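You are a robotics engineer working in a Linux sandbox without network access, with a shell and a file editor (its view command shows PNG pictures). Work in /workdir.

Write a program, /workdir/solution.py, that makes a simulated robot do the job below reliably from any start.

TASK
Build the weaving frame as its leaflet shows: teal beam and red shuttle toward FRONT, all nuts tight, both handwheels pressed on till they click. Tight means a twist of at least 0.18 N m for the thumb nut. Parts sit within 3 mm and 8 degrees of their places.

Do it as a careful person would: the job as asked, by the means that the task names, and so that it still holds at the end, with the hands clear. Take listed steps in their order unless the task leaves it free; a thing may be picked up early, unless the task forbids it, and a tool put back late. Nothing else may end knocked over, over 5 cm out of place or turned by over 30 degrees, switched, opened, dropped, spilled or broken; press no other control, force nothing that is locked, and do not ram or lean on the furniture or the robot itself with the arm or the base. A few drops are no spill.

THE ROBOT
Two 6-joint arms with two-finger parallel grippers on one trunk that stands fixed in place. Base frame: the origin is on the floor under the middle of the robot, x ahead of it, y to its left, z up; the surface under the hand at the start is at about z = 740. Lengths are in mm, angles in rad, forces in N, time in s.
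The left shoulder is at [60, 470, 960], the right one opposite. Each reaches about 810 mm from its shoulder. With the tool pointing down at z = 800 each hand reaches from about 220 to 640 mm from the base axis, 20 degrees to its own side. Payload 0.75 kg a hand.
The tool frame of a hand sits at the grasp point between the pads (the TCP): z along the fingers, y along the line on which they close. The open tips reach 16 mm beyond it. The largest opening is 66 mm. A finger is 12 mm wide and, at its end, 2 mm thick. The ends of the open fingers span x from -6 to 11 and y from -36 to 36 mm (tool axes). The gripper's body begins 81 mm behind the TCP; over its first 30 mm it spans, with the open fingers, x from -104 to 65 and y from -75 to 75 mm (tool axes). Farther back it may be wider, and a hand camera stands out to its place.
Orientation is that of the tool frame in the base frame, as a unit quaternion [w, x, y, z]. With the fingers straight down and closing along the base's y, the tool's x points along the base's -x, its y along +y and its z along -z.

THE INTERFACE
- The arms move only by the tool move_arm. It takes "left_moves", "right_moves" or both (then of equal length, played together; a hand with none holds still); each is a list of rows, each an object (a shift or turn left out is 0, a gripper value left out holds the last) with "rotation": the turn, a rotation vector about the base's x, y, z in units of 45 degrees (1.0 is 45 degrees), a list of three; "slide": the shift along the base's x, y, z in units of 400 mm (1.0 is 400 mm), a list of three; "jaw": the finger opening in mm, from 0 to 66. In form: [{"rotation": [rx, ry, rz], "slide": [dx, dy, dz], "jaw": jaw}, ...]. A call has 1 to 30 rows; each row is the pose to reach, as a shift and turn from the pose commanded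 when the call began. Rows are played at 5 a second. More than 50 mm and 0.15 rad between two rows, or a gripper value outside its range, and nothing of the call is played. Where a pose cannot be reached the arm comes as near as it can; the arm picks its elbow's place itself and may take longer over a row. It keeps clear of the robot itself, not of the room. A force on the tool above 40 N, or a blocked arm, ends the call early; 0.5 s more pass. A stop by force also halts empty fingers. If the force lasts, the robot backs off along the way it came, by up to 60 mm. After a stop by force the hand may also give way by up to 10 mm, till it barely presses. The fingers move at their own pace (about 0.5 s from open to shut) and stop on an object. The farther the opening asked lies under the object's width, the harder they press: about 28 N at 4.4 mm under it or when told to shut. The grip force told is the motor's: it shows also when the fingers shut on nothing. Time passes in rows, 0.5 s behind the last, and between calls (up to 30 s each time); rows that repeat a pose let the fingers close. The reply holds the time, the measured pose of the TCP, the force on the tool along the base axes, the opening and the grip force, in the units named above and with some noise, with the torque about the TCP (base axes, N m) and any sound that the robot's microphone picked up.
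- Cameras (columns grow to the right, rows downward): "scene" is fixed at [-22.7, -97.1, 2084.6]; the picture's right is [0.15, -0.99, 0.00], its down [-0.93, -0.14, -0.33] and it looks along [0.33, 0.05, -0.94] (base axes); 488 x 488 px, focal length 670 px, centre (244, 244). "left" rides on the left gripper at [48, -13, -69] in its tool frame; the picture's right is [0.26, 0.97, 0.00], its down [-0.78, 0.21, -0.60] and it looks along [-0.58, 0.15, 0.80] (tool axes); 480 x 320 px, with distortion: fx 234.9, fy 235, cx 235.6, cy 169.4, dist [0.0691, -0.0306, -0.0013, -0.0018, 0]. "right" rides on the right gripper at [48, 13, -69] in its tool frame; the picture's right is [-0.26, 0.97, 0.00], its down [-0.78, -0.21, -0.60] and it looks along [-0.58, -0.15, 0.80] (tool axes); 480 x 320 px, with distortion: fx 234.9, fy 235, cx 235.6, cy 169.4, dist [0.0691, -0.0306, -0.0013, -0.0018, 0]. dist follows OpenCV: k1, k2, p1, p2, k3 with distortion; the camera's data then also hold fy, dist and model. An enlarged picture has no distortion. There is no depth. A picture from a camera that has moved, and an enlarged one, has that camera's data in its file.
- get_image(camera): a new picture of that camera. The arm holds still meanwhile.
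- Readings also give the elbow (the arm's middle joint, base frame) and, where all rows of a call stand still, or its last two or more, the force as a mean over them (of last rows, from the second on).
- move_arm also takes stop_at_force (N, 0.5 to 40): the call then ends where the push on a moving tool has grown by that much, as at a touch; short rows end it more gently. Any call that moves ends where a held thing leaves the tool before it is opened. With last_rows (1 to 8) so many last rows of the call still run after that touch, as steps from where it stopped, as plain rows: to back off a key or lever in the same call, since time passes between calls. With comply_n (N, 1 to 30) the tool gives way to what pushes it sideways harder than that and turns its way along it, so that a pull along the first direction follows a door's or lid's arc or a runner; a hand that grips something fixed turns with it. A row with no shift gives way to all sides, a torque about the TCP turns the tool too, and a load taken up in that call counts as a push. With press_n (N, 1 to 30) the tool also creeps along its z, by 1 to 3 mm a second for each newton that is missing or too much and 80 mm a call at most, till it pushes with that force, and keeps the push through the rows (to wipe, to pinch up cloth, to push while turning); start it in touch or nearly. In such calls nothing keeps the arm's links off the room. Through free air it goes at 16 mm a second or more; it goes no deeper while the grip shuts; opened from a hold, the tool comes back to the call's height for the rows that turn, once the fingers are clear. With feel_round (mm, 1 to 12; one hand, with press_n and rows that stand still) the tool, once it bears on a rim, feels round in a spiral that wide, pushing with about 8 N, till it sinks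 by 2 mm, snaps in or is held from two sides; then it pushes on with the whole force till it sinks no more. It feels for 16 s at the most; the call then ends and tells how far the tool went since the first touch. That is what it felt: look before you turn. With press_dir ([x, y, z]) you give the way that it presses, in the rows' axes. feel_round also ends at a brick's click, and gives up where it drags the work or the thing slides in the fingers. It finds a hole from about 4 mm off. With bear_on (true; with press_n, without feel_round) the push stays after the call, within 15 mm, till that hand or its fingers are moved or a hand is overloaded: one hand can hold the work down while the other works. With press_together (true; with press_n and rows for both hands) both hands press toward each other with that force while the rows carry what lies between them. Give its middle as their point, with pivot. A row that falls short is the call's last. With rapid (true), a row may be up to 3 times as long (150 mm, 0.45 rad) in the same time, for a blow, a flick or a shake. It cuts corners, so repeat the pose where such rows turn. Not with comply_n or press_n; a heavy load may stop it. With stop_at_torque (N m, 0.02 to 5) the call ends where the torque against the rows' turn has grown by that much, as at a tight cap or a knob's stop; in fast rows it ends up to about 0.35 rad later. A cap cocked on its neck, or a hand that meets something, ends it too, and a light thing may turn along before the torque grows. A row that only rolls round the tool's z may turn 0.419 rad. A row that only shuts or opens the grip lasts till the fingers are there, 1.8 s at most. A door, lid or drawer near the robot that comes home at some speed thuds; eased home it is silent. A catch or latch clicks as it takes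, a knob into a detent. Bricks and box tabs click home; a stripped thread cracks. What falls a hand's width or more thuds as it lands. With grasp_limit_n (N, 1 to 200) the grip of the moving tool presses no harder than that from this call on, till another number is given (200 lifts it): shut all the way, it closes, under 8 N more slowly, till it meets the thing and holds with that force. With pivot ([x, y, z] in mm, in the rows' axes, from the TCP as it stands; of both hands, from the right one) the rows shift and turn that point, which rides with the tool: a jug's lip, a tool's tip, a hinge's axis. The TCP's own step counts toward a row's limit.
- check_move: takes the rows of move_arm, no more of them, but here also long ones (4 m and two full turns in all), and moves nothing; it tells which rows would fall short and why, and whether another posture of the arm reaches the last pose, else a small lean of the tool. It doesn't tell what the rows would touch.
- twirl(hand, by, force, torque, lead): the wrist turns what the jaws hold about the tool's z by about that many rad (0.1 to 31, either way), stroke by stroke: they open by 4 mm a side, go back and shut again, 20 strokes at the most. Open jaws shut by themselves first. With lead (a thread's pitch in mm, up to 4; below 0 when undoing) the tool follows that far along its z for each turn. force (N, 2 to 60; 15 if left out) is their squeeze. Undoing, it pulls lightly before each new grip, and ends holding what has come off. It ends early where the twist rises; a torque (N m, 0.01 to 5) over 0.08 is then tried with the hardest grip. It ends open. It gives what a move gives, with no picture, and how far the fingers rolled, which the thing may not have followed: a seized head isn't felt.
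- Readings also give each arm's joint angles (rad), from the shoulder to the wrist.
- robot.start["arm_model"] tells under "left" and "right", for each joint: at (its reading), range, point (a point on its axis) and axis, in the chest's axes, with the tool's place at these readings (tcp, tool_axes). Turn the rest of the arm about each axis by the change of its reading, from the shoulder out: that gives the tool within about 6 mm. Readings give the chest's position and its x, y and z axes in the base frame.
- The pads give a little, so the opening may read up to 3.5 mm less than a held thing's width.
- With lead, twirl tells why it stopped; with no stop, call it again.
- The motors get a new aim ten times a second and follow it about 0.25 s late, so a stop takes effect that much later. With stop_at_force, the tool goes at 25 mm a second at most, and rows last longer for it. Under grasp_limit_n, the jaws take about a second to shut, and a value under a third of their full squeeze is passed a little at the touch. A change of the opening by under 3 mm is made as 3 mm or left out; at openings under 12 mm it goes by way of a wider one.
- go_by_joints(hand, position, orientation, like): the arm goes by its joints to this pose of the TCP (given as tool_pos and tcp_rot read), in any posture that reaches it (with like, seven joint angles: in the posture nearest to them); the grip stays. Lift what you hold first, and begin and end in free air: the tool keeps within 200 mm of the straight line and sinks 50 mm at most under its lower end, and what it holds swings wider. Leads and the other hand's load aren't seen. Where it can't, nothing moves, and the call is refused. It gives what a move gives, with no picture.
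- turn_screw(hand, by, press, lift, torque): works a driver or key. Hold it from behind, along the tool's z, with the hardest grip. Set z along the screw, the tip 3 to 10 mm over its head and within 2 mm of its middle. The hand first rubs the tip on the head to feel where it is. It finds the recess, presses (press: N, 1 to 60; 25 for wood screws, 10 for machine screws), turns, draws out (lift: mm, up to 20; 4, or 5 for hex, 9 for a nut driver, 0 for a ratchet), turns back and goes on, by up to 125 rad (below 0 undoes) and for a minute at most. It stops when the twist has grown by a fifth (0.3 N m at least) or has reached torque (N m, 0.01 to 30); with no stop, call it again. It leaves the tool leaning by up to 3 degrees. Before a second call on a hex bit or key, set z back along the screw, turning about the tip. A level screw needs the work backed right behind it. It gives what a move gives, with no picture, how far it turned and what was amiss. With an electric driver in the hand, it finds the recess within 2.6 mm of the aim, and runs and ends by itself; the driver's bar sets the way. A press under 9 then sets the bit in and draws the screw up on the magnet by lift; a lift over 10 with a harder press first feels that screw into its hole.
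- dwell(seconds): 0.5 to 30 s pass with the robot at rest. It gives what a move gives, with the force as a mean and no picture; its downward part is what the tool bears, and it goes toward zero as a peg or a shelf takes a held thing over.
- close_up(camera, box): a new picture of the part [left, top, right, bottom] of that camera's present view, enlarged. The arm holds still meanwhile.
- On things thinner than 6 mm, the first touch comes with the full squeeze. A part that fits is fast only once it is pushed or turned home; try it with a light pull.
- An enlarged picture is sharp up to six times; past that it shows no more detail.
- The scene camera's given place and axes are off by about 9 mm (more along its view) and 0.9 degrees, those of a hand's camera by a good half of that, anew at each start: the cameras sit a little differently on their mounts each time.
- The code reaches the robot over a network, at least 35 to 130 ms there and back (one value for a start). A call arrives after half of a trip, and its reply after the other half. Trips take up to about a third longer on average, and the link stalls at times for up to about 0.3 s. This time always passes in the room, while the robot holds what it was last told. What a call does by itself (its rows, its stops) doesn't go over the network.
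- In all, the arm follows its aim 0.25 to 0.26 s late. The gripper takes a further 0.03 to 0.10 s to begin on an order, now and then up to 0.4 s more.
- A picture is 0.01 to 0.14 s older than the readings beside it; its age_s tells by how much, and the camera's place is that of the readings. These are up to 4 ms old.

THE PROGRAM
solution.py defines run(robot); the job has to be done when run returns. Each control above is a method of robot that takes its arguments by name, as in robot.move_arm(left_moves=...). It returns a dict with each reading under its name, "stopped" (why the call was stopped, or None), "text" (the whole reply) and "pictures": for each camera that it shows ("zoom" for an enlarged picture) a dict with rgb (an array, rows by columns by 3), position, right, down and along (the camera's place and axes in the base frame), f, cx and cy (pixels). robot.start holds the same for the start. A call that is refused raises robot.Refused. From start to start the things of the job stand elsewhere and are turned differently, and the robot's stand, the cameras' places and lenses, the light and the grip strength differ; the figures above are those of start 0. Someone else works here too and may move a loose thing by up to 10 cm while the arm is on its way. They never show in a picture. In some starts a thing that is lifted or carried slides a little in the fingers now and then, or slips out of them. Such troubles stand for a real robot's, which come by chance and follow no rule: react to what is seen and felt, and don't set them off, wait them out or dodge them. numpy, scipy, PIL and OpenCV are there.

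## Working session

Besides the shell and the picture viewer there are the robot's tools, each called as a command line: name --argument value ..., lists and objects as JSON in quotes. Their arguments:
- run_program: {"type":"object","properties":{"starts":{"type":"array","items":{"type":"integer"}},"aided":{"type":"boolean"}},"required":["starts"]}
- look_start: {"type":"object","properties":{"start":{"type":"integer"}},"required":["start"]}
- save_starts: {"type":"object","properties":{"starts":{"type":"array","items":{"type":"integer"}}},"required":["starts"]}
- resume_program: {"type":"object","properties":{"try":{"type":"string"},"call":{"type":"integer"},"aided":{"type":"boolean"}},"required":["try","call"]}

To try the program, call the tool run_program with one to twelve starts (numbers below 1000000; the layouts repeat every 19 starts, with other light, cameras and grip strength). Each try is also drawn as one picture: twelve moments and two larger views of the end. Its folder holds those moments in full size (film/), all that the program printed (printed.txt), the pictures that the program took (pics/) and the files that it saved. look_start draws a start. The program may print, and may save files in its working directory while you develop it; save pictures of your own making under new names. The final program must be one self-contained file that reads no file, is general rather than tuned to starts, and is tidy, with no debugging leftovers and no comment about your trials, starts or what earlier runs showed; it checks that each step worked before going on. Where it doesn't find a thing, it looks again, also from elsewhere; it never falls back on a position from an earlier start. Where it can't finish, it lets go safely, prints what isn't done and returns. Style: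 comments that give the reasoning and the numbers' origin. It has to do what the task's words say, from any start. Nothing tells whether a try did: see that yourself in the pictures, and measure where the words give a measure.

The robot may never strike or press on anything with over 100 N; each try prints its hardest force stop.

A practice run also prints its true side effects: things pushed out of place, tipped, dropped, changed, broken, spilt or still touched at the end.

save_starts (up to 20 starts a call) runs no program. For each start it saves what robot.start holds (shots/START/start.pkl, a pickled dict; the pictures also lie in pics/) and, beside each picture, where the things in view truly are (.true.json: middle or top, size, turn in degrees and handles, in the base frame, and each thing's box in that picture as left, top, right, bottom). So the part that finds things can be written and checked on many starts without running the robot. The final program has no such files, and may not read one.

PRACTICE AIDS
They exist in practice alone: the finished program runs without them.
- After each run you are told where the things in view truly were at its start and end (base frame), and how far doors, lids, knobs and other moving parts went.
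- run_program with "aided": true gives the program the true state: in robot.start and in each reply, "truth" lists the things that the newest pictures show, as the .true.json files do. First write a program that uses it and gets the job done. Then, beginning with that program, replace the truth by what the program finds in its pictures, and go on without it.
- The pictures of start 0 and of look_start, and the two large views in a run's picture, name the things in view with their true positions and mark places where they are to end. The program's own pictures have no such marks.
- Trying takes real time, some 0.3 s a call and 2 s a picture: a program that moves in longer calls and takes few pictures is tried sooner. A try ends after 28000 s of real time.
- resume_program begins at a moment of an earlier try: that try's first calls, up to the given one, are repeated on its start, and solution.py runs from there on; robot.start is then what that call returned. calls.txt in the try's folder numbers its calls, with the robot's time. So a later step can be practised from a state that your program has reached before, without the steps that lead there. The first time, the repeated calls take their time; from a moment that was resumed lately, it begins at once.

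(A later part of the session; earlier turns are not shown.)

```bash
cd /workdir; cat src/l_fastening.py; grep -n "def parking_places" -A45 src/*.py
```

```text
# ======================================================================================
# Tightening the nuts and pressing the wheels on.
# ======================================================================================

STROKE = 2.7  # the last joint rolls so far to either side
PITCH = 1.0  # a nut was seen to sink 0.86 mm in a stroke of 5.4 rad
# N m beyond the joints' friction: a third over the 0.18 asked for. The fingers slip over the
# nut's flats at about 0.45, which bounds the twist.
TIGHT = 0.24
# Where a hand can hold the frame down against a push on the rear wheel, in the base's frame,
# and at what cost; from the far side's top there is less leverage against tipping.
HOLD_DOWN = [((30, 15, BOARD), 0.0), ((30, 35, BOARD), 0.1), ((15.5, STUD_Y, SIDE_TOP), 0.5)]
LEANING = np.array([spin(EZ, azimuth * DEG) @ spin(EY, lean * DEG) @ spin(EZ, roll * DEG) @ DOWN
                    for lean in (0, 15, 30, 45, 55) for roll in range(0, 360, 30)
                    for azimuth in range(0, 360, 20 if lean else 360)])
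HOLD = 24.0  # N; with the push that it takes up, it stays well under the robot's stop at 40
TIPS = PINCH + 3 * EZ
SHUT_HAND = np.r_[BODY_SKIN, finger_points(0)]


def touches(arm, spots, way, within, heights, alone=True):
    """The cheapest pose with the shut fingertips 8 mm short of one of these (point, cost)
    spots, pointing within so many degrees of the way to press. Returns cost and pose."""
    turns = LEANING[LEANING[:, :3, 2] @ way > np.cos(within * DEG)] @ pose(-TIPS)
    tools = np.concatenate([pose(point - 8 * way) @ turns for point, _ in spots])
    cost = strain(arm, tools) + np.repeat([price for _, price in spots], len(turns))
    able = np.isfinite(cost)
    for points, margin in ((SHUT_HAND, 3.5), (BODY_SKIN, 12.0)):
        able[able] = heights.clear(tools[able], points, margin)
    if not alone:
        # The other hand has yet to come 25 mm nearer.
        room = np.min([arm.off_other(backed_off(tools[able], off), SHUT_HAND) for off in (0, HOVER)]
                      + [arm.off_other_arm(arm.model.joints(tools[able])) - 75], 0)
        cost[able] += np.where(room > 35, np.clip(1 - room / 80, 0, 1), np.inf)
    cost[~able] = np.inf
    return cost.min(), tools[cost.argmin()]


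def softness(offset):
    """How far the waist's spring lets a hand give way, in mm for each N of a push along the
    base's y. offset: from the shoulder to the hand in the base's axes, as x + iy."""
    return np.abs(offset.real) * np.abs(offset) / STIFFNESS[0] / 1000


def clicked(arm):
    """Whether the last thing heard was a wheel going home, not one coming off."""
    return arm.heard[-1:] in (["snap"], ["click"])


class Fastening(Handling):
    def __init__(self, robot):
        super().__init__(robot)
        # The robot takes an arm for blocked once its aim leads by some 90 mm, and most wheels
        # go home at 18 N. That limits how soft an arm may be toward a wheel's seat.
        self.softest = 4.3

    def stroke(self, arm):
        """Turns the nut that is between the fingers. Returns whether the twist ended it."""
        at = inverse(NUT_TWIRL)[:3, 3]
        aims, start = [], arm.q
        for angle in np.linspace(0, STROKE - arm.rolled, int((STROKE - arm.rolled) / 0.14) + 2)[1:]:
            # The nut is 3 mm off the last joint's axis; the wrist leans to make up for that.
            q = start - arm.side * angle * np.eye(6)[5]
            tools = arm.model.tool(np.r_[[start, q], q + 1e-5 * np.eye(6)[3:5]])
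            spots = (tools @ pose(at))[:, :2, 3]
            q[3:5] += np.linalg.solve((spots[2:] - spots[1]).T / 1e-5, spots[0] - spots[1])
            aims.append(arm.aim + q - start)
        return "torque" in (arm.play(aims, stop_at_torque=TIGHT)["stopped"] or "")

    def start_nut(self, arm, seat):
        """The first stroke, with the nut still in the hand."""
        nut = arm.load
        if arm.tool[2, 2] < -np.cos(4 * DEG):
            self.stroke(arm)
        self.release(arm, 40)
        self.put_in(nut, seat)

    def tighten(self, seat):
        """Runs a nut down its stud, stroke by stroke, and tightens it."""
        nut = seat.part
        tools = nut.T @ GRASPS["nut"].twins @ NUT_TWIRL
        arm = min(self.arms, key=lambda arm: np.linalg.norm(arm.tool[:3, 3] - tools[0, :3, 3])
                  + 1e3 * (arm.reaches(tools).max() < 0))
        if np.linalg.norm(arm.tool[:3, 3] - tools[0, :3, 3]) > 12:
            tool = tools[strain(arm, tools).argmin()]
            self.travel(arm, arm.model.joints(backed_off(tool, HOVER)), 40)
            self.measure_frame(arm.look())
            self.reach_for(arm, nut, inverse(nut.T) @ tool)
        stops = 0
        for _ in range(16):
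            arm.roll(-STROKE - arm.rolled)
            height = self.nut_height(arm, seat)
            goal = twin_like("nut", nut.T, arm.tool @ inverse(NUT_TWIRL)) @ NUT_TWIRL
            if size_of(gap(arm.tool, goal))[1] > 2.5:
                arm.line(shift(z=1.5) @ goal, pace=8)
            for _ in range(5):
                miss = carry(goal, PINCH) - carry(arm.tool, PINCH)
                if np.linalg.norm(miss * (1, 1, 0.5)) < 1:
                    break
                arm.steer(goal, PINCH, rise=miss[2] > 2)
            arm.grip(0)
            if abs(arm.opening - 25) > 3:
                raise Trouble(f"the fingers shut to {arm.opening} mm on the nut", nut)
            stops = stops + 1 if self.stroke(arm) else 0
            log('  stroke', height, arm.rolled, stops, arm.torque[2], arm.force, arm.opening)  #DEV
            arm.grip(40)
            nut.T = shift(z=-np.clip(height, 0, PITCH * STROKE / np.pi)) @ nut.T
            # Gleaming brass may look too near; then it is enough that it will not turn again.
            if stops > 1 and arm.rolled < 1 - STROKE or stops and self.nut_height(arm, seat) < 1.5:
                nut.T, seat.done = self.base.T @ seat.T, True
                return self.let_go(arm, 40)
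        raise Trouble("a nut does not come tight", nut)

    def nut_height(self, arm, seat):
        """Measures how far a nut stands above its seat."""
        view, nut = arm.look(), seat.part
        self.measure_frame(view)
        shows = self.measure([nut], [view], doubt_of(1, 1.5, 0.3, 0.3), 4)
        off = (inverse(self.base.T @ seat.T) @ nut.T)[:3, 3]
        if not shows or np.linalg.norm(off[:2]) > 5:
            raise Trouble("a nut is not on its stud", nut)
        nut.T = pose(nut.T[:3, 3])
        return off[2]

    def hold_spots(self, seat):
        return [(carry(self.base.T, np.array(point) * (np.sign(seat.T[0, 3]), 1, 1)), cost)
                for point, cost in HOLD_DOWN]

    def softness(self, arm, seat):
        return softness(complex(*(seat.T[:3, 3] - carry(inverse(self.base.T), arm.shoulder))[:2]))

    def hindrance(self, arm, seat):
        """What a seat costs an arm beyond its own reach: its failures with the frame standing as
        it does, and for a wheel its softness, the room before the stub and the other hand's help."""
        failures = sum(balk[:2] == (arm, seat) and apart(self.base.shape, balk[2], self.base.T) < 15
                       for balk in self.balks)
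        cost = 0.7 * failures if failures < 3 else np.inf
        if seat.name != "wheel":
            return cost
        if self.softness(arm, seat) > self.softest:
            return np.inf
        cost += 0.5 * max(self.softness(arm, seat) - 3, 0)
        heights = self.heights([part for part in self.loose
                                if part.name == "wheel" and self.at_seat(part, seat)])
        before = self.base.T @ shift(y=-APPROACH) @ seat.T
        if not heights.clear(before[None], SKINS["wheel"], 3.5)[0]:
            return np.inf
        return cost + touches(arm.other, self.hold_spots(seat), -EZ, 35, heights)[0]

    def hold_down(self, arm, seat):
        """The frame slides at 9 N and a wheel takes up to 25, so one hand bears down on it."""
        cost, tool = touches(arm, self.hold_spots(seat), -EZ, 35, self.heights(), alone=False)
        if not np.isfinite(cost):
            raise Trouble(f"the {arm.name} hand has no room to hold the frame")
        arm.grip(0)
        self.travel(arm, arm.model.joints(backed_off(tool, HOVER)), alone=False)
        arm.line(tool, shift(z=-8) @ tool, pace=10)
        arm.jog(arm.q + slack(arm.q)[0] + arm.leads(TIPS, -HOLD * EZ) - arm.aim, 6)
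        log('  holding', arm.force, gap(tool, arm.tool) * [1, 1, 1, 1e3, 1e3, 1e3])  #DEV

    def shove(self, arm, goal):
        """Pushes the wheel toward the frame, harder each time, till it clicks. It is rocked, so
        that it does not jam, and the hand that holds the frame takes up half of the push.
        Returns whether the robot let it finish."""
        wheel, other, way = arm.load, arm.other, self.base.T[:3, 1]
        time, holding, last = np.arange(1, 17)[:, None] / 16, other.aim, 0.0
        rocking = np.sin(np.pi * time) * (np.sin(4 * np.pi * time) * self.base.T[:3, 0]
                                          + np.cos(4 * np.pi * time) * EZ)
        for force in (12, 18, 23, 27, 30, 1):
            short = gap(wheel.world, goal)[:3] @ way
            if force > 1 and (clicked(arm) or short < -6):  # beyond its seat, the frame is sliding
                continue
            anchor = pose(wheel.world[:3, 3] + way * max(short, 0), goal[:3, :3])
            poses = np.array([nudge(anchor, np.r_[0, 0, 0, 0.035 * (force > 1) * rock])
                              for rock in rocking])
            path = arm.model.joints(inverse(arm.bias) @ poses @ inverse(wheel.T))
            forces = (last + (force - last) * np.minimum(2.5 * time, 1)) * way
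            last = force
            stopped = arm.play(arm.aims(path, np.zeros(6))[0] + arm.leads(wheel.T[:3, 3], forces),
                               others=holding + other.leads(TIPS, -0.45 * forces))["stopped"]
            log('  shoved', force, arm.heard, arm.force, other.force, gap(goal, wheel.world) * [1, 1, 1, 1e3, 1e3, 1e3])  #DEV
            if stopped:
                arm.ease()
                other.ease()
                return False
        return True

    def push_on(self, move):
        """Pushes the wheel that is in the hand on its stub."""
        arm, wheel, seat = move.arm, move.part, move.seat
        goal, opening = self.best_twin(arm, self.base.T @ seat.T, -APPROACH * self.base.T[:3, 1])

        def short_by(distance):
            return twin_like("wheel", self.base.T @ shift(y=-distance) @ seat.T, goal)

        def off():
            return (inverse(self.base.T @ seat.T) @ wheel.world)[:3, 3]

        if not self.at_seat(wheel, seat):
            self.travel(arm, arm.model.joints(short_by(APPROACH) @ inverse(wheel.T)))
        self.hold_down(arm.other, seat)
        for _ in range(4):
            arm.home_in(pose(self.base.T[:3, 1] * (-22 - off()[1])) @ arm.tool, 4)
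            view, arm.heard = arm.look(), []
            self.check_load(arm, view)
            self.measure_frame(view)
            arm.home_in(short_by(16.5) @ inverse(wheel.T), 2, 2)
            for _ in range(9):
                if off()[1] > -10.5:
                    break
                # It is led on only while in line; the shoulder cannot do better than 1.5 mm.
                across, along, up = off()
                onward, level = 2.5 * (np.hypot(across, up / 2) < 1), up * (abs(up) < 1.5)
                arm.steer(shift(z=level) @ short_by(-along - onward) @ inverse(wheel.T),
                          wheel.T[:3, 3], rise=True)
            log('  touched', off(), arm.force)  #DEV
            arm.feel_in(wheel.T[:3, 3], self.base.T[:3, 1])
            if off()[1] > -9 and not self.shove(arm, short_by(0)):
                self.softest = max(0.85 * self.softness(arm, seat), 2.6)
                break
            log('  pushed', arm.heard, off(), arm.force)  #DEV
            if clicked(arm) or off()[1] > 6:
                break
        if not clicked(arm):
            arm.home_in(pose(self.base.T[:3, 1] * -30) @ arm.tool, 4)
            raise Trouble("the wheel does not click on its stub")
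        self.let_go(arm, opening + 6)
        if clicked(arm):
            self.put_in(wheel, seat)
        arm.other.ease()
        arm.other.home_in(shift(z=HOVER + 15) @ arm.other.tool, 6)
        if not seat.done:
            raise Trouble("the wheel came off again", wheel)
        self.confirm(arm, wheel, seat)
src/j_grasps.py:208:def parking_places(name, heights, base, rng, count):
src/j_grasps.py-209-    """Random free places on the mat, and on the base's board if its pose is given, and what it
src/j_grasps.py-210-    costs to use each."""
src/j_grasps.py-211-    # Beams and slats can only go back to their holders; a wheel may, if a cradle is empty.
src/j_grasps.py-212-    places = [pose(place) for place in HOLDERS.get(name, ())
src/j_grasps.py-213-              if name != "wheel" or heights.under(np.array([place]), 1.0)[0] < 20]
src/j_grasps.py-214-    costs = [1.0 if name == "wheel" else 4.0] * len(places)
src/j_grasps.py-215-    grounds = [(pose(), MAT_HALF, 1.0)] + ([] if base is None else [(base @ shift(z=BOARD), 45, 0.3)])
src/j_grasps.py-216-    for (rest, cost), (ground, half, share) in itertools.product(PARKING.get(name, ()), grounds):
src/j_grasps.py-217-        rest = rest @ pose(-SHAPES[name].middle)
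src/j_grasps.py-218-        rest[2, 3] -= carry(rest, SHAPES[name].corners)[:, 2].min()
src/j_grasps.py-219-        poses = hinge(2, rng.uniform(-np.pi, np.pi, 12 * count))
src/j_grasps.py-220-        poses[:, :2, 3] = rng.uniform(-1, 1, (len(poses), 2)) * half
src/j_grasps.py-221-        poses = ground @ poses @ rest
src/j_grasps.py-222-        spots = SKINS[name] @ poses[:, :3, :3].swapaxes(1, 2) + poses[:, None, :3, 3]
src/j_grasps.py-223-        free = heights.under(spots, 12.0) < ground[2, 3] + 7.5
src/j_grasps.py-224-        free &= (np.abs(spots[..., :2]) < MAT_HALF - 8).all(2)
src/j_grasps.py-225-        chosen = poses[free.all(1)][:int(share * count / (1 + 2 * cost))]
src/j_grasps.py-226-        places += list(chosen)
src/j_grasps.py-227-        costs += [cost] * len(chosen)
src/j_grasps.py-228-    return places, np.array(costs, float)
src/j_grasps.py-229-
src/j_grasps.py-230-
src/j_grasps.py-231-def holds_as_it_lies(arm, part, stances, heights, wanted):
src/j_grasps.py-232-    """As holds, but a part that is in that hand counts as it truly lies there."""
src/j_grasps.py-233-    cost = holds(arm, part.name, stances, heights, wanted)
src/j_grasps.py-234-    if part.holder is arm:
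src/j_grasps.py-235-        tools = np.array(stances)[:, None] @ GRASPS[part.name].twins @ inverse(part.T)
src/j_grasps.py-236-        able = bearable(arm, tools.reshape(-1, 4, 4), heights)
src/j_grasps.py-237-        cost[:, part.grasp][~able.reshape(len(stances), -1)] = np.inf
src/j_grasps.py-238-    return cost
src/j_grasps.py-239-
src/j_grasps.py-240-
src/j_grasps.py-241-def plan_move(bench, part, seats, places=(), prices=()):
src/j_grasps.py-242-    """The first move on the cheapest way of a part to one of the seats, by way of these
src/j_grasps.py-243-    parking places if that helps. With no seats, the way ends at a parking place."""
src/j_grasps.py-244-    heights, name = bench.heights([part]), part.name
src/j_grasps.py-245-    stances = [bench.base.T @ seat.last_held for seat in seats] + list(places)
src/j_grasps.py-246-    numbers = np.arange(len(GRASPS[name].poses))
src/j_grasps.py-247-    # A cap that cannot be had otherwise is taken askew: across it, the fingers turn it as they shut.
src/j_grasps.py-248-    for skew in np.array([0, 20, -20, 33, -33]) * DEG:
src/j_grasps.py-249-        costs = [holds(arm, name, [part.world @ skewed(part, skew)], heights,
src/j_grasps.py-250-                       (GRASPS[name].widths <= 20) | (skew == 0) if arm.load is part.holder is None
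src/j_grasps.py-251-                       else False)[0] for arm in bench.arms]
src/j_grasps.py-252-        if name != "cap" or part.holder is not None or np.isfinite(costs).any():
src/j_grasps.py-253-            break
```

```bash
cd /workdir; sed -n 140,316p src/m_dragging.py; grep -n "^def box" -A12 src/b_solids.py; grep -n '"base"' src/b_things.py
```

```text
            for seat, ways in group:
                gain, short = np.zeros(len(places)), np.full(len(places), 400.0)
                for own, other, (wrist, reach, cost) in zip(shoulders, shoulders[::-1], ways):
                    beyond, soft = np.abs(own[:, None] - wrist) - reach, 0
                    if seat.name == "wheel":  # the other hand, leaning, reaches 100 mm farther
                        spot = 15.5 * np.sign(seat.T[0, 3]) + STUD_Y * 1j
                        beyond = np.maximum(beyond, np.abs(other - spot)[:, None] - WRIST_REACH - 70)
                        soft = softness(planar(seat.T[:3, 3]) - own)[:, None]
                        beyond = np.maximum(beyond, 80 * (soft + 0.15 - self.bench.softest))
                    gains = SEAT_WORTH - cost + beyond.clip(-30) / -60 - 0.5 * np.maximum(soft - 3, 0)
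                    gains = np.maximum(gains, 0.5) * (beyond < 0)
                    gain = np.maximum(gain, gains.max(1, initial=0))
                    short = np.minimum(short, beyond.min(1, initial=400))
                worth += gain * going
                count += (short < 0) * going
                shorts.append(np.maximum(short, 0))
            worth -= np.sum(shorts, 0) / 50 * going
            going &= np.max(shorts, 0) == 0
        return worth, count > 0

    def clearances(self, places, headings):
        """How far the frame stays from each obstacle point and each bound, at these poses."""
        points = (self.points - places[..., None]) * headings[..., None].conj()
        points = np.maximum.reduce([points.real - FOOTPRINT[0].real, FOOTPRINT[2].real - points.real,
                                    points.imag - FOOTPRINT[0].imag, FOOTPRINT[2].imag - points.imag])
        corners = (places[..., None] + headings[..., None] * FOOTPRINT).real
        plate = self.bench.arms[0].model.stand()[0, 3] + PLATE_FRONT
        bounds = [corners.min(-1) - plate, LEAFLET - corners.max(-1),
                  on_mat(places, headings).min(-1) + BERTH - self.inset]
        return np.concatenate([points, np.stack(bounds, -1)], -1)

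    def follow_on(self, stand):
        """The poses that one more drag leads to: places, headings, blockers, drags, strides."""
        places = stand.place + stand.heading * self.paths[:, 0]
        headings = stand.heading * self.paths[:, 1]
        able = np.zeros(places.shape, bool)
        for arm, shoulder in zip(self.bench.arms, planar(self.shoulders)):
            apart_ = np.abs(((shoulder - places) / headings)[..., None] - self.grips[:, None])
            within = np.logical_and.accumulate(apart_ < self.reaches[:, None], 1).any(2)
            able |= within & (arm.load is None)
        # With the tool upright, the plate keeps a hand's aim some 235 mm ahead of the robot.
        hands = places + headings * self.spots[:, None]
        aims = spatial(hands + LEAD / STRIDE * np.diff(hands, prepend=hands[:, :1]))
        able &= carry(inverse(self.bench.arms[0].model.stand()), aims)[..., 0] > 235
        if not stand.legs:
            # The next drag shuns the handles that have just failed. A corner that has sunk can
            # be lifted back only from near by.
            for spot in self.bench.bad_handles[-2:]:
                able &= np.abs(self.spots - planar(spot))[:, None] > 10
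            room = on_mat(stand.place, stand.heading)
            able &= (np.abs(self.spots - STUDS[room.argmin()])[:, None] < 85) | (room.min() > 0)
        # Where the frame has less than its berth already, it at least comes no nearer.
        least = np.minimum(self.clearances(np.array(stand.place), np.array(stand.heading)) - 0.5, BERTH)
        bits = np.ones(places.shape, int)
        fouled = self.clearances(places[able], headings[able]) < least
        bits[able] = np.bitwise_or.reduce(self.bits * fouled, -1)
        bits[:, 0] = stand.blockers
        bits = np.bitwise_or.accumulate(bits, 1)
        drags, strides = np.nonzero((bits & 1 == 0) & (np.arange(STRIDES + 1) > 2))
        return places[drags, strides], headings[drags, strides], bits[drags, strides], drags, strides

    def stands(self, width, depth=5):
        """Poses worth going to, best first, from a beam search over drags."""
        base = self.bench.base.T
        front = [Stand(planar(base[:3, 3]), np.exp(1j * yaw_of(base)), [], 0)]
        worth, serves = self.judge(np.array([front[0].place]), np.array([front[0].heading]))
        front[0].score, front[0].serves = worth[0], serves[0]
        found = list(front)
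        for level in range(1, depth + 1) if len(self.paths) else ():
            ends = [self.follow_on(stand) for stand in front]
            if not ends:
                break
            parents = np.repeat(np.arange(len(front)), [len(end[0]) for end in ends])
            places, headings, bits, drags, strides = (np.concatenate(c) for c in zip(*ends))
            cost = DRAG_COST * level + 0.02 * strides + BLOCKER_COST * sum(
                bits >> k & 1 for k in range(1, len(self.movable) + 1))
            cost += EDGE_COST * (1 - on_mat(places, headings).min(-1) / OVERRUN).clip(0, 1)
            order = thinned(places, headings, cost, 8.0)
            worth, serves = self.judge(places[order], headings[order])
            score, before, front = worth - cost[order], front, []
            picks = thinned(places[order], headings[order], -score, 25.0)[:width]
            for k, value, good in zip(order[picks], score[picks], serves[picks]):
                parent = before[parents[k]]
                front.append(Stand(places[k], headings[k],
                                   parent.legs + [(parent, drags[k], strides[k])], bits[k]))
                front[-1].score, front[-1].serves = value, good
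            found += front
        return sorted((stand for stand in found if stand.serves), key=lambda stand: -stand.score)

    def track(self, leg):
        """The base's poses along a drag."""
        stand, drag, strides = leg
        return stand.T @ np.array([flat(p.real, p.imag, 0, np.angle(h))
                                   for p, h in self.paths[drag].T[:strides + 1]])

    def grip_for(self, leg, heights):
        """The best arm, grasp (in the base's frame) and opening for a drag, or None."""
        track, (grasps, price, openings) = self.track(leg), self.handles[leg[1]]
        tools = track[:, None] @ grasps
        led = tools[-1:].copy()
        led[..., :3, 3] += LEAD / STRIDE * (tools[-1] - tools[-2])[:, :3, 3]
        tools = np.r_[tools, led].reshape(-1, 4, 4)
        clear = heights.clear(tools, np.r_[BODY_SKIN, finger_points(38)], 6.0)
        clear[-len(grasps):] = True
        choices = []
        for arm in (arm for arm in self.bench.arms if arm.load is None):
            cost = np.where(clear, strain(arm, tools), np.inf).reshape(-1, len(grasps)).max(0) + price
            rolls = arm.model.joints(tools)[:, 5].reshape(-1, len(grasps))
            cost[np.ptp(rolls, axis=0) > np.pi] = np.inf
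            choices += [(cost.min(), arm, grasps[cost.argmin()], openings[cost.argmin()])]
        best = min(choices, key=lambda choice: choice[0])
        return best[1:] if np.isfinite(best[0]) else None


def thinned(places, headings, cost, cell):
    """The cheapest pose in each cell of so many mm, cheapest first."""
    order = np.argsort(cost)
    cells = np.rint(np.c_[places.real, places.imag, 120 * np.angle(headings)][order] / cell)
    return order[np.sort(np.unique(cells @ (1e6, 1e3, 1), return_index=True)[1])]


class Dragging(Fastening):
    def drag(self, arm, grasp, opening, track):
        """Takes the frame by a side and draws it along a track of poses."""
        self.travel(arm, arm.model.joints(backed_off(self.base.T @ grasp, HOVER)), opening)
        view = arm.look()
        if not self.measure_frame(view):
            raise Trouble("the frame is not where it was", self.base)
        self.check_mat(view)
        self.bad_handles.append(carry(grasp, PINCH))
        self.reach_for(arm, self.base, grasp)
        arm.grip(0)
        width = arm.opening
        if abs(width - 19.5) > 3:
            raise Trouble(f"the fingers shut to {width} mm on the frame", self.base)

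        def hand():
            """The fingertips' place and the heading of their closing line."""
            return flat(*carry(arm.tool, PINCH), np.arctan2(arm.tool[1, 1], arm.tool[0, 1]))

        held = inverse(self.base.T) @ hand()
        marks = track @ held
        for _ in range(len(marks) + 12):
            # The aim is led on by whatever is missing to the next mark.
            misses = gap(hand(), marks)
            nearest = np.linalg.norm(misses[:, :2], axis=1).argmin()
            step = misses[min(nearest + 1, len(marks) - 1)] * (1, 1, 0, 0, 0, 1)
            pressing, T = max(arm.force[2] - 5, 0), hand() @ inverse(held)
            pull = np.linalg.norm(arm.force[:2]) - 0.6 * pressing  # less the friction that this adds
            log('   drag', nearest, step[[0, 1, 5]] * [1, 1, 1e3], arm.force, arm.torque[2], arm.opening, misses[0, 2])  #DEV
            if arm.opening > width + 2 or pull > CAUGHT or np.linalg.norm(step[:2]) < 3:
                break
            # Drawn back after an overrun, it might catch on the mat's edge and take the mat along.
            at_edge = on_mat(planar(T[:3, 3]), np.exp(1j * yaw_of(T))).min() < 8
            if at_edge and nearest == len(marks) - 1 and step[:2] @ (marks[-1] - marks[-2])[:2, 3] < 0:
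                break
            # It is neither lifted nor pressed down, unless it sticks at the mat's edge.
            if pull > 15 and at_edge and misses[0, 2] > -5:
                step = 0.25 * step + (0, 0, 4, 0, 0, 0)
            else:
                step[2] = np.clip(0.4 * arm.force[2] - 0.4, -2, 2)
            tool = inverse(arm.bias) @ nudge(hand(), 0.9 * step) @ inverse(hand()) @ arm.tool
            change = arm.model.joints(tool) - arm.q + arm.leads(PINCH, 0.8 * pressing * EZ)
            if arm.spare(arm.aim + change) < -0.02 or arm.jog(change, 2)["stopped"]:
                break
        arm.ease()
        T = hand() @ inverse(held)
        self.put_frame(flat(*T[:2, 3], 0, yaw_of(T)))
        log('  dragged', gap(track[-1], self.base.T)[[0, 1, 5]] * [1, 1, 1e3])  #DEV
        self.let_go(arm, opening)
        self.measure(self.frame, [arm.look()], doubt_of(2, 0.15, 0.04, 2))
        self.find_frame(arm)
        log('  measured', gap(track[-1], self.base.T)[[0, 1, 5]] * [1, 1, 1e3])  #DEV
        missing, whole = (apart(self.base.shape, T, track[-1]) for T in (self.base.T, track[0]))
        if missing > max(0.6 * whole, 20):
            raise Trouble("the frame does not follow the hand")
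        self.bad_handles.clear()
46:def box(x, y, z, material):
47-    """A box between the limits given for each axis."""
48-    ring = [(x[0], y[0]), (x[1], y[0]), (x[1], y[1]), (x[0], y[1])]
49-    return Solid([[(a, b, c) for a, b in ring] for c in z], material)
50-
51-
52-def lathe(axis, profile, material, at=(0, 0, 0), n=24):
53-    """A round solid along a local axis; the profile lists (place on the axis, radius)."""
54-    angles = (np.arange(n) + 0.5) * 2 * np.pi / n
55-    # The corners stand out as far as the facets fall short of the circle.
56-    circle = np.stack([np.cos(angles), np.sin(angles)], 1) * 2 / (1 + np.cos(np.pi / n))
57-    rings = [np.roll(np.c_[np.full(n, s), circle * r], axis, 1) + at for s, r in profile]
58-    return Solid(rings, material)
68:    "base": base_shape(),
```

```bash
cd /workdir; cat dev/t60.py; grep -n "steer(" src/*.py; grep -n "class Trouble" -A10 src/*.py; sed -n 1,60p src/b_things.py
```

```text
from off import *
import off
def full(path):
    b=load_full(path,Job); d=pickle.load(open(path,'rb'))
    for p,s in zip(b.parts,d['parts']):
        for k,v in s.items():
            if k not in('holder','seat'): setattr(p,k,v)
    for s,f in zip(b.seats,d['done']): s.done=f
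    for s,f in zip(b.seats,d['tried']): s.tried=f
    b.surveyed=True
    for a in b.arms: a.opening=38 if a.load else 66
    return b
if __name__=='__main__':
  for run,c in (('47',973),('48',1001),('56',1266)):
    b=full(f'/workdir/runs/049_start{run}/state/{c}.pkl')
    m=b.best_move(False); arm=m.arm; wheel=m.part; seat=m.seat
    goal,op=b.best_twin(arm,b.base.T@seat.T)
    place=twin_like('wheel',b.base.T@shift(y=-24)@seat.T,goal); T=place@inverse(wheel.T)
    q=arm.model.joints(T); H=b.heights()
    print(run,b.base.T[:3,3],yaw_of(b.base.T)/DEG,'q',q,'spare',arm.spare(q),arm.reaches(goal@inverse(wheel.T)),'room',H.room(T[None],arm.outline()),H.room(T[None],BODY_SKIN),arm.q, T[:3,3])
src/h_arm.py:266:    def steer(self, T, point, rise=False):
src/k_handling.py:252:                    arm.steer(backed_off(goal, off), PINCH)
src/k_handling.py:328:            arm.steer(shift(z=off[2] - step) @ goal @ inverse(arm.load.T), at)
src/l_fastening.py:101:                arm.steer(goal, PINCH, rise=miss[2] > 2)
src/l_fastening.py:215:                arm.steer(shift(z=level) @ short_by(-along - onward) @ inverse(wheel.T),
src/h_arm.py:30:class Trouble(Exception):
src/h_arm.py-31-    """A step did not come out as it should. A thing or a place may be named that is in doubt."""
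src/h_arm.py-32-
src/h_arm.py-33-    def __init__(self, message, suspect=None, place=None):
src/h_arm.py-34-        super().__init__(message)
src/h_arm.py-35-        self.suspect, self.place = suspect, place
src/h_arm.py-36-
src/h_arm.py-37-
src/h_arm.py-38-class Arm:
src/h_arm.py-39-    def __init__(self, robot, name):
src/h_arm.py-40-        self.robot, self.name = robot, name

# The kit's sizes were measured in close pictures. The mat's frame has its origin in the
# middle of the mat's top, with x away from the robot; the base's x points away from FRONT.
TABLE_Z, MAT_HALF, GRID_HALF = -9.0, np.array([169.0, 359.2]), np.array([160, 350])
BOARD, SIDE_HEIGHT, CAP_HEIGHT, NUT_HEIGHT, STUD_TOP = 16.0, 45.0, 12.0, 17.0, 82.0
STUD_X, STUD_Y = 95.0, 70.0
BEAM_X, STICK_X = 66.0, 30.0
SLOTS = [(0.0, 4.5, 17.0), (STICK_X, 3.5, 33.0), (BEAM_X, 6.5, 25.0)]  # x, half width, floor


def base_shape():
    def ring(inset, z):
        return [(a * (115 - inset), b * (86 - inset), z)
                for a, b in ((-1, -1), (1, -1), (1, 1), (-1, 1))]

    solids = [Solid([ring(0, 0), ring(0, BOARD - 1.2), ring(0.3, BOARD - 0.5), ring(1, BOARD)],
                    "board"), box((-108.8, -95), both(25), (BOARD, BOARD + 0.1), "label")]
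    for x, y in itertools.product(both(STUD_X), both(STUD_Y)):
        solids += [lathe(2, [(BOARD, 2.9), (69, 2.9)], "mirror", (x, y, 0), 12),
                   lathe(2, [(69, 3), (STUD_TOP - 1, 3), (STUD_TOP, 2.1)], "steel", (x, y, 0), 12)]
    return Shape(solids)


def side_shape():
    limits = sorted([(x * s + w * t, floor if t < 0 else SIDE_HEIGHT)
                     for x, w, floor in SLOTS for s in {1, 1 - 2 * (x > 0)} for t in (-1, 1)])
    limits = [(-110, SIDE_HEIGHT)] + limits + [(110, 0)]
    solids = [box(both(110), both(10), (0, SLOTS[0][2]), "wood")]
    solids += [box((a, b), both(10), (SLOTS[0][2], top), "wood")
               for (a, top), (b, _) in zip(limits, limits[1:]) if top > SLOTS[0][2]]
    return Shape(solids + [bore(x, SIDE_HEIGHT) for x in both(STUD_X)])


def bore(x, height):
    """A hole shows as a dark disc on both faces."""
    return lathe(2, [(-0.03, 3.6), (height + 0.03, 3.6)], "hole", (x, 0, 0), 12)


def beam_shape(colour):
    return Shape([lathe(1, [(-50, 14.6), (50, 14.6)], colour),
                  lathe(1, [(-59, 14), (59, 14)], "wood"),
                  lathe(1, [(-93.5, 6), (81, 6)], "wood")])


def slat_shape(half, height, drop, material, *more):
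    """The heddle and the sticks rest on their ends; the middle hangs between the sides."""
    return Shape([box(both(half), both(80), (0, height), material),
                  box(both(half), both(59), (-drop, 0), material), *more])


def cradle_solids(x, y):
    return [box((x + a, x + b), (y + c, y + d), (0, top), "wood") for a, b, c, d, top in (
        (-26, 26, 9, 15, 12), (-26, 26, -15, -9, 12), (20.6, 26, -9, 9, 12), (-26, -20.6, -9, 9, 12),
        (-20.6, 20.6, -9, 9, 3))]


def mat_shape():
    """The mat with the holders that are fixed on it."""
    solids = [box(both(MAT_HALF[0]), both(MAT_HALF[1]), (TABLE_Z, 0), "mat"),
              box((-65, 155), (277, 283), (0, 8), "wood"),
```

```bash
cd /workdir; sed -n 225,345p src/k_handling.py; grep -n "def heights" -A14 src/*.py; sed -n 1,96p src/f_room.py
```

```text
        raise Trouble("the frame is not to be found", self.base)

    def check_mat(self, view):
        """Someone else may have put a part where the mat is taken to be bare."""
        taken = cv2.dilate(np.uint8(covered(view, view.stage(self.things))), np.ones((15, 15))) > 0
        red, _, blue = cv2.split(cv2.GaussianBlur(view.rgb, (0, 0), 1.2))
        # In deep shade the mat is no longer blue, but it does not turn warm.
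        odd = covered(view, [(Thing("mat's top", MAT_TOP), pose())]) & ~taken & (red > 1.05 * blue + 8)
        spots = on_level(view, np.argwhere(cv2.erode(np.uint8(odd), np.ones((7, 7))))[:, ::-1], 0.0)
        for place in self.looked_into:
            spots = spots[np.linalg.norm(spots - place, axis=1) > 30]
        area = (view.depth(spots) ** 2).sum() / view.f ** 2
        log('  odd', area)  #DEV
        if area > 200:  # mm², two fifths of a nut
            self.looked_into.append(spots[np.linalg.norm(spots - np.median(spots, 0), axis=1).argmin()])
            raise Trouble("something unknown lies on the mat", place=self.looked_into[-1])

    def reach_for(self, arm, thing, grasp):
        """Brings the open fingers down round a thing that was just measured. The shoulder
        sticks and then slips, now and then too far; then the hand comes in anew."""
        goal = thing.T @ grasp
        for within in (2.5, 3.0, 4.0):
            arm.line(backed_off(goal, 25), backed_off(goal, 9), pace=14)
            for off in (5, 1.3, 0.3, 0.3):
                if arm.force[2] > BEARING + 2:
                    raise Trouble(f"a finger came down on the {thing.name} or beside it", thing)
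                if off > 1 or size_of(gap(arm.tool @ pose(PINCH), goal @ pose(PINCH)))[0] > 1.3:
                    arm.steer(backed_off(goal, off), PINCH)
            miss = carry(inverse(goal) @ arm.tool, PINCH) - PINCH
            log('  reached', miss)  #DEV
            if np.linalg.norm(miss) < within:
                return
        raise Trouble(f"the fingers did not get round the {thing.name}", thing)

    def take(self, move):
        arm, part = move.arm, move.part
        part.T = planned = part.T @ move.twin
        opening = max(squeeze((part.T @ move.grasp)[None], width, self.heights([part]))[1][0]
                      for width in (move.width, move.width + 30 * abs(move.skew)))
        self.travel(arm, arm.model.joints(backed_off(part.T @ move.grasp, HOVER)), opening)
        view = arm.look()
        # On the frame a slat shows poorly, but the fingers tell whether it is there.
        perched = self.perch_of(part) is not None and self.measure_frame(view)
        if perched:
            part.T = self.perch_of(part)
        elif not self.measure_lying(part, view):
            raise Trouble(f"the {part.name} is not where it was", part)
        self.check_mat(view)
        if apart(part.shape, planned, part.T) > 6:
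            raise Trouble(f"the {part.name} lies otherwise than planned for")
        self.reach_for(arm, part, move.grasp)
        lying = inverse(arm.tool) @ part.T
        arm.grip(0)
        log('  gripped', arm.opening, move.width)  #DEV
        # The tips may come down on the shuttle's yarn, which is 4.5 mm thicker than its wood.
        if not -4.5 < arm.opening - move.width < 3 + 3 * (part.name == "shuttle"):
            raise Trouble(f"the fingers shut to {arm.opening} mm on the {part.name}", part)
        part.T = slipped(lying, inverse(GRASPS[part.name].poses[move.number]))
        part.grasp, part.holder, arm.load = move.number, arm, part
        if move.seat is not None:
            move.seat.felt = perched and self.slide_in(arm, part.world, False)
            if move.seat.felt or part.name == "wheel" and self.at_seat(part, move.seat):
                return
        arm.line(shift(z=35) @ arm.tool, pace=12)
        self.check_load(arm, arm.look())

    def release(self, arm, opening):
        part = arm.load
        if part is not None:
            part.T, part.holder, arm.load = part.world, None, None
        arm.grip(max(opening, arm.opening + 4.5))

    def let_go(self, arm, opening):
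        self.release(arm, opening)
        arm.line(backed_off(arm.tool, 12), backed_off(arm.tool, HOVER), pace=12)

    def best_twin(self, arm, goal, back=np.zeros(3)):
        """The twin of a goal that suits the load as it lies in the hand, and the opening with
        which to let go there. The load comes from so far back."""
        part, grasps = arm.load, GRASPS[arm.load.name]
        goals, heights = goal @ grasps.twins, self.heights()
        tools = goals @ inverse(part.T)
        for judged in (tools, goals @ grasps.poses[part.grasp]):
            cost, openings = squeeze(judged, grasps.widths[part.grasp], heights)
            cost += np.maximum(strain(arm, judged), strain(arm, pose(back) @ judged))
            cost += 0.1 * np.abs(arm.model.joints(tools) - arm.q).max(1)
            cost[~(bearable(arm, tools, heights) & bearable(arm, pose(back) @ tools, heights))] = np.inf
            if part.name == "nut":  # the first stroke has to be long enough to start the thread
                cost -= 0.3 * arm.side * arm.model.joints(tools)[:, 5]
            if np.isfinite(cost.min()):
                return goals[cost.argmin()], openings[cost.argmin()]
        raise Trouble(f"as it lies in the hand, the {part.name} cannot be set down as planned")

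    def lower(self, arm, goal, point, end, stride=2.5):
        """Steers the load down till a point of it is at that height over its goal, or till it
        bears on something. Returns the height at which it stays."""
        at, target = carry(arm.load.T, point), carry(goal, point)
        off = carry(arm.tool, at) - target
        owed = 0.0  # how far the arm has fallen behind; friction alone accounts for up to 8 mm
        for _ in range(60):
            if off[2] < end + 0.5 or arm.force[2] > BEARING or owed > (11 if arm.force[2] > 3 else 20):
                break
            step = min(stride / max(np.linalg.norm(off[:2]), 1), off[2] - end + 0.7)
            arm.steer(shift(z=off[2] - step) @ goal @ inverse(arm.load.T), at)
            before, off = off, carry(arm.tool, at) - target
            owed = max(owed + 0.8 * step - (before - off)[2], 0)
        log('  lowered', off[2], 'of', end, 'owed', owed, gap(arm.load.world, goal) * [1, 1, 1, 1e3, 1e3, 1e3], arm.force)  #DEV
        return off[2]

    def park(self, move):
        arm, part = move.arm, move.part
        goal, opening = self.best_twin(arm, move.goal)
        self.travel(arm, arm.model.joints(shift(z=30) @ goal @ inverse(part.T)))
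        view = arm.look()
        self.sees_load(arm, view)
        self.check_mat(view)
        goal = twin_like(part.name, goal, part.world)
        arm.line(shift(z=4) @ goal @ inverse(part.T), pace=12)
        self.lower(arm, goal, part.shape.middle, 0.5)
        self.let_go(arm, opening)
        part.T = goal if part.name in LONG else lay(part.name, part.T, self.heights([part]))
src/i_bench.py:27:    def heights(self, without=(), more=()):
src/i_bench.py-28-        placed = [(t.shape, t.T) for t in self.things
src/i_bench.py-29-                  if t.holder is None and t not in without and t.name != "table"]
src/i_bench.py-30-        if any(part.T is None for part in self.parts):  # then keep over the tallest of them
src/i_bench.py-31-            placed.append((Shape([box(both(260), both(430), (0, 95), "wood")]), pose()))
src/i_bench.py-32-        return Heights(self.arms[0].model.stand(), placed + list(more))
src/i_bench.py-33-
src/i_bench.py-34-    def route(self, arm, goal):
src/i_bench.py-35-        """Joint knots to the goal that keep clear, by way of raised poses if need be."""
src/i_bench.py-36-        points, heights = arm.outline(), self.heights()
src/i_bench.py-37-
src/i_bench.py-38-        def raised(q, lift):
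src/i_bench.py-39-            T = arm.model.tool(q)
src/i_bench.py-40-            inward = unit((arm.model.stand() @ links(arm.side, q)[0] - T)[:3, 3] * (1, 1, 0))
src/i_bench.py-41-            poses = np.array([pose(EZ * lift + inward * pull) @ T for pull in (0, 20, 50, 90)])

# ======================================================================================
# Keeping clear: a height map of all that stands about, and points that outline a hand.
# ======================================================================================

def skin(solid, spacing):
    """Points all over a convex solid's edges and on lines between its corners."""
    corners = solid.corners
    pairs = solid.ends if len(corners) > 12 else itertools.combinations(corners, 2)
    points = np.concatenate([np.linspace(a, b, 2 + int(np.linalg.norm(b - a) / spacing))
                             for a, b in pairs])
    points = points[(points @ solid.normals.T - solid.offsets).max(1) > -0.5]
    _, first = np.unique(np.rint(points / (0.6 * spacing)), axis=0, return_index=True)
    return np.r_[corners, points[first]] if len(corners) <= 12 else points[first]


def skin_of(solids, spacing):
    return np.concatenate([skin(solid, spacing) for solid in solids])


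# The gripper behind the fingers: rail and motor, an idle camera on a bracket, the camera in
# use (13 mm to either side) and the wrist, in the tool frame.
BODY = Shape([box(both(32), both(75), (-112, -81), "finger"),
              box(both(32), both(40), (-205, -112), "finger"),
              box((-116, -32), both(24), (-145, -95), "finger"),
              box((32, 67), both(32), (-95, -66), "finger")])
BODY_SKIN = skin_of(BODY.solids, 16)
FINGER_SKIN = np.r_[skin(Solid(FINGER, "finger"), 5), skin(Solid(KNUCKLE, "finger"), 10),
                    skin(box(both(20), (4, 30), (-81, -56), "finger"), 14)]
SKINS = {name: skin_of([s for s in shape.solids if s.material != MATERIALS.index("hole")], 8)
         for name, shape in SHAPES.items() if name not in ("mat", "table")}


def finger_points(*openings):
    return np.concatenate([(FINGER_SKIN + (0, opening / 2, 0)) * (1, side, 1)
                           for opening in openings for side in (-1, 1)])


LEAFLET, PLATE_FRONT = 205.0, 182.0  # x on the mat, and ahead of the robot with 30 mm to spare
CUPBOARD = (-60.0, -470.0)  # the near corner of its tall part, with 30 mm to spare


class Heights:
    """The highest point of anything over each 1.5 mm cell, spread by a few margins."""

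    CELL, LOW, SIZE = 1.5, np.array([-330.0, -540.0]), (500, 800)

    def __init__(self, stand, placed):
        """stand: the robot's pose. placed: (shape, pose) pairs."""
        x, y = np.meshgrid(*[low + np.arange(n) * self.CELL
                             for low, n in zip(self.LOW, self.SIZE)], indexing="ij")
        # The leaflet leans back from 30 mm behind the mat; a cloth lies off its left end.
        self.top = np.where(np.abs(y) < 235, np.clip(1.35 * (x - LEAFLET), TABLE_Z, 260), TABLE_Z)
        self.top = np.maximum(self.top, np.clip(y - 430, TABLE_Z, 45)).astype(np.float32)
        # A cupboard stands by the table's right end, and the arms' plate before its front.
        self.top[y < CUPBOARD[1]] = 60
        ahead = (x - stand[0, 3]) * stand[0, 0] + (y - stand[1, 3]) * stand[1, 0]
        self.top[(y < CUPBOARD[1]) & (x > CUPBOARD[0]) & (ahead > 335)] = 2000
        self.top[ahead < PLATE_FRONT] = 82
        for shape, T in placed:
            for solid in shape.solids:
                self._add(carry(T, solid.corners))
        self.spread = {}

    def _add(self, corners):
        cells = (corners[:, 1::-1] - self.LOW[::-1]) / self.CELL
        low = np.maximum(np.floor(cells.min(0)).astype(int) - 1, 0)
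        high = np.maximum(np.ceil(cells.max(0)).astype(int) + 2, 0)
        patch = self.top[low[1]:high[1], low[0]:high[0]]
        if patch.size:
            mask = np.zeros(patch.shape, np.uint8)
            hull = cv2.convexHull(np.rint((cells - low) * 16).astype(np.int32))
            cv2.fillConvexPoly(mask, hull, 1, cv2.LINE_8, 4)
            np.maximum(patch, corners[:, 2].max(), out=patch, where=mask > 0)

    def ceiling(self, margin):
        if margin not in self.spread:
            size = 2 * int(margin / self.CELL) + 1
            disc = cv2.getStructuringElement(cv2.MORPH_ELLIPSE, (size, size))
            self.spread[margin] = cv2.dilate(self.top, disc) + margin / 2
        return self.spread[margin]

    def under(self, points, margin):
        cells = np.rint((points[..., :2] - self.LOW) / self.CELL).astype(int)
        return self.ceiling(margin)[cells[..., 0].clip(0, self.SIZE[0] - 1),
                                    cells[..., 1].clip(0, self.SIZE[1] - 1)]

    def clear(self, poses, points, margin):
        """Whether the points, riding with each of these poses, stay that far off."""
        clear = np.ones(len(poses), bool)
        # Every fifth point weeds out most poses at a fifth of the cost.
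        for some in (points[::5], points):
            T = poses[clear]
            moved = some @ T[:, :3, :3].swapaxes(1, 2) + T[:, None, :3, 3]
            clear[clear] = (moved[..., 2] >= self.under(moved, margin)).all(1)
        return clear
```

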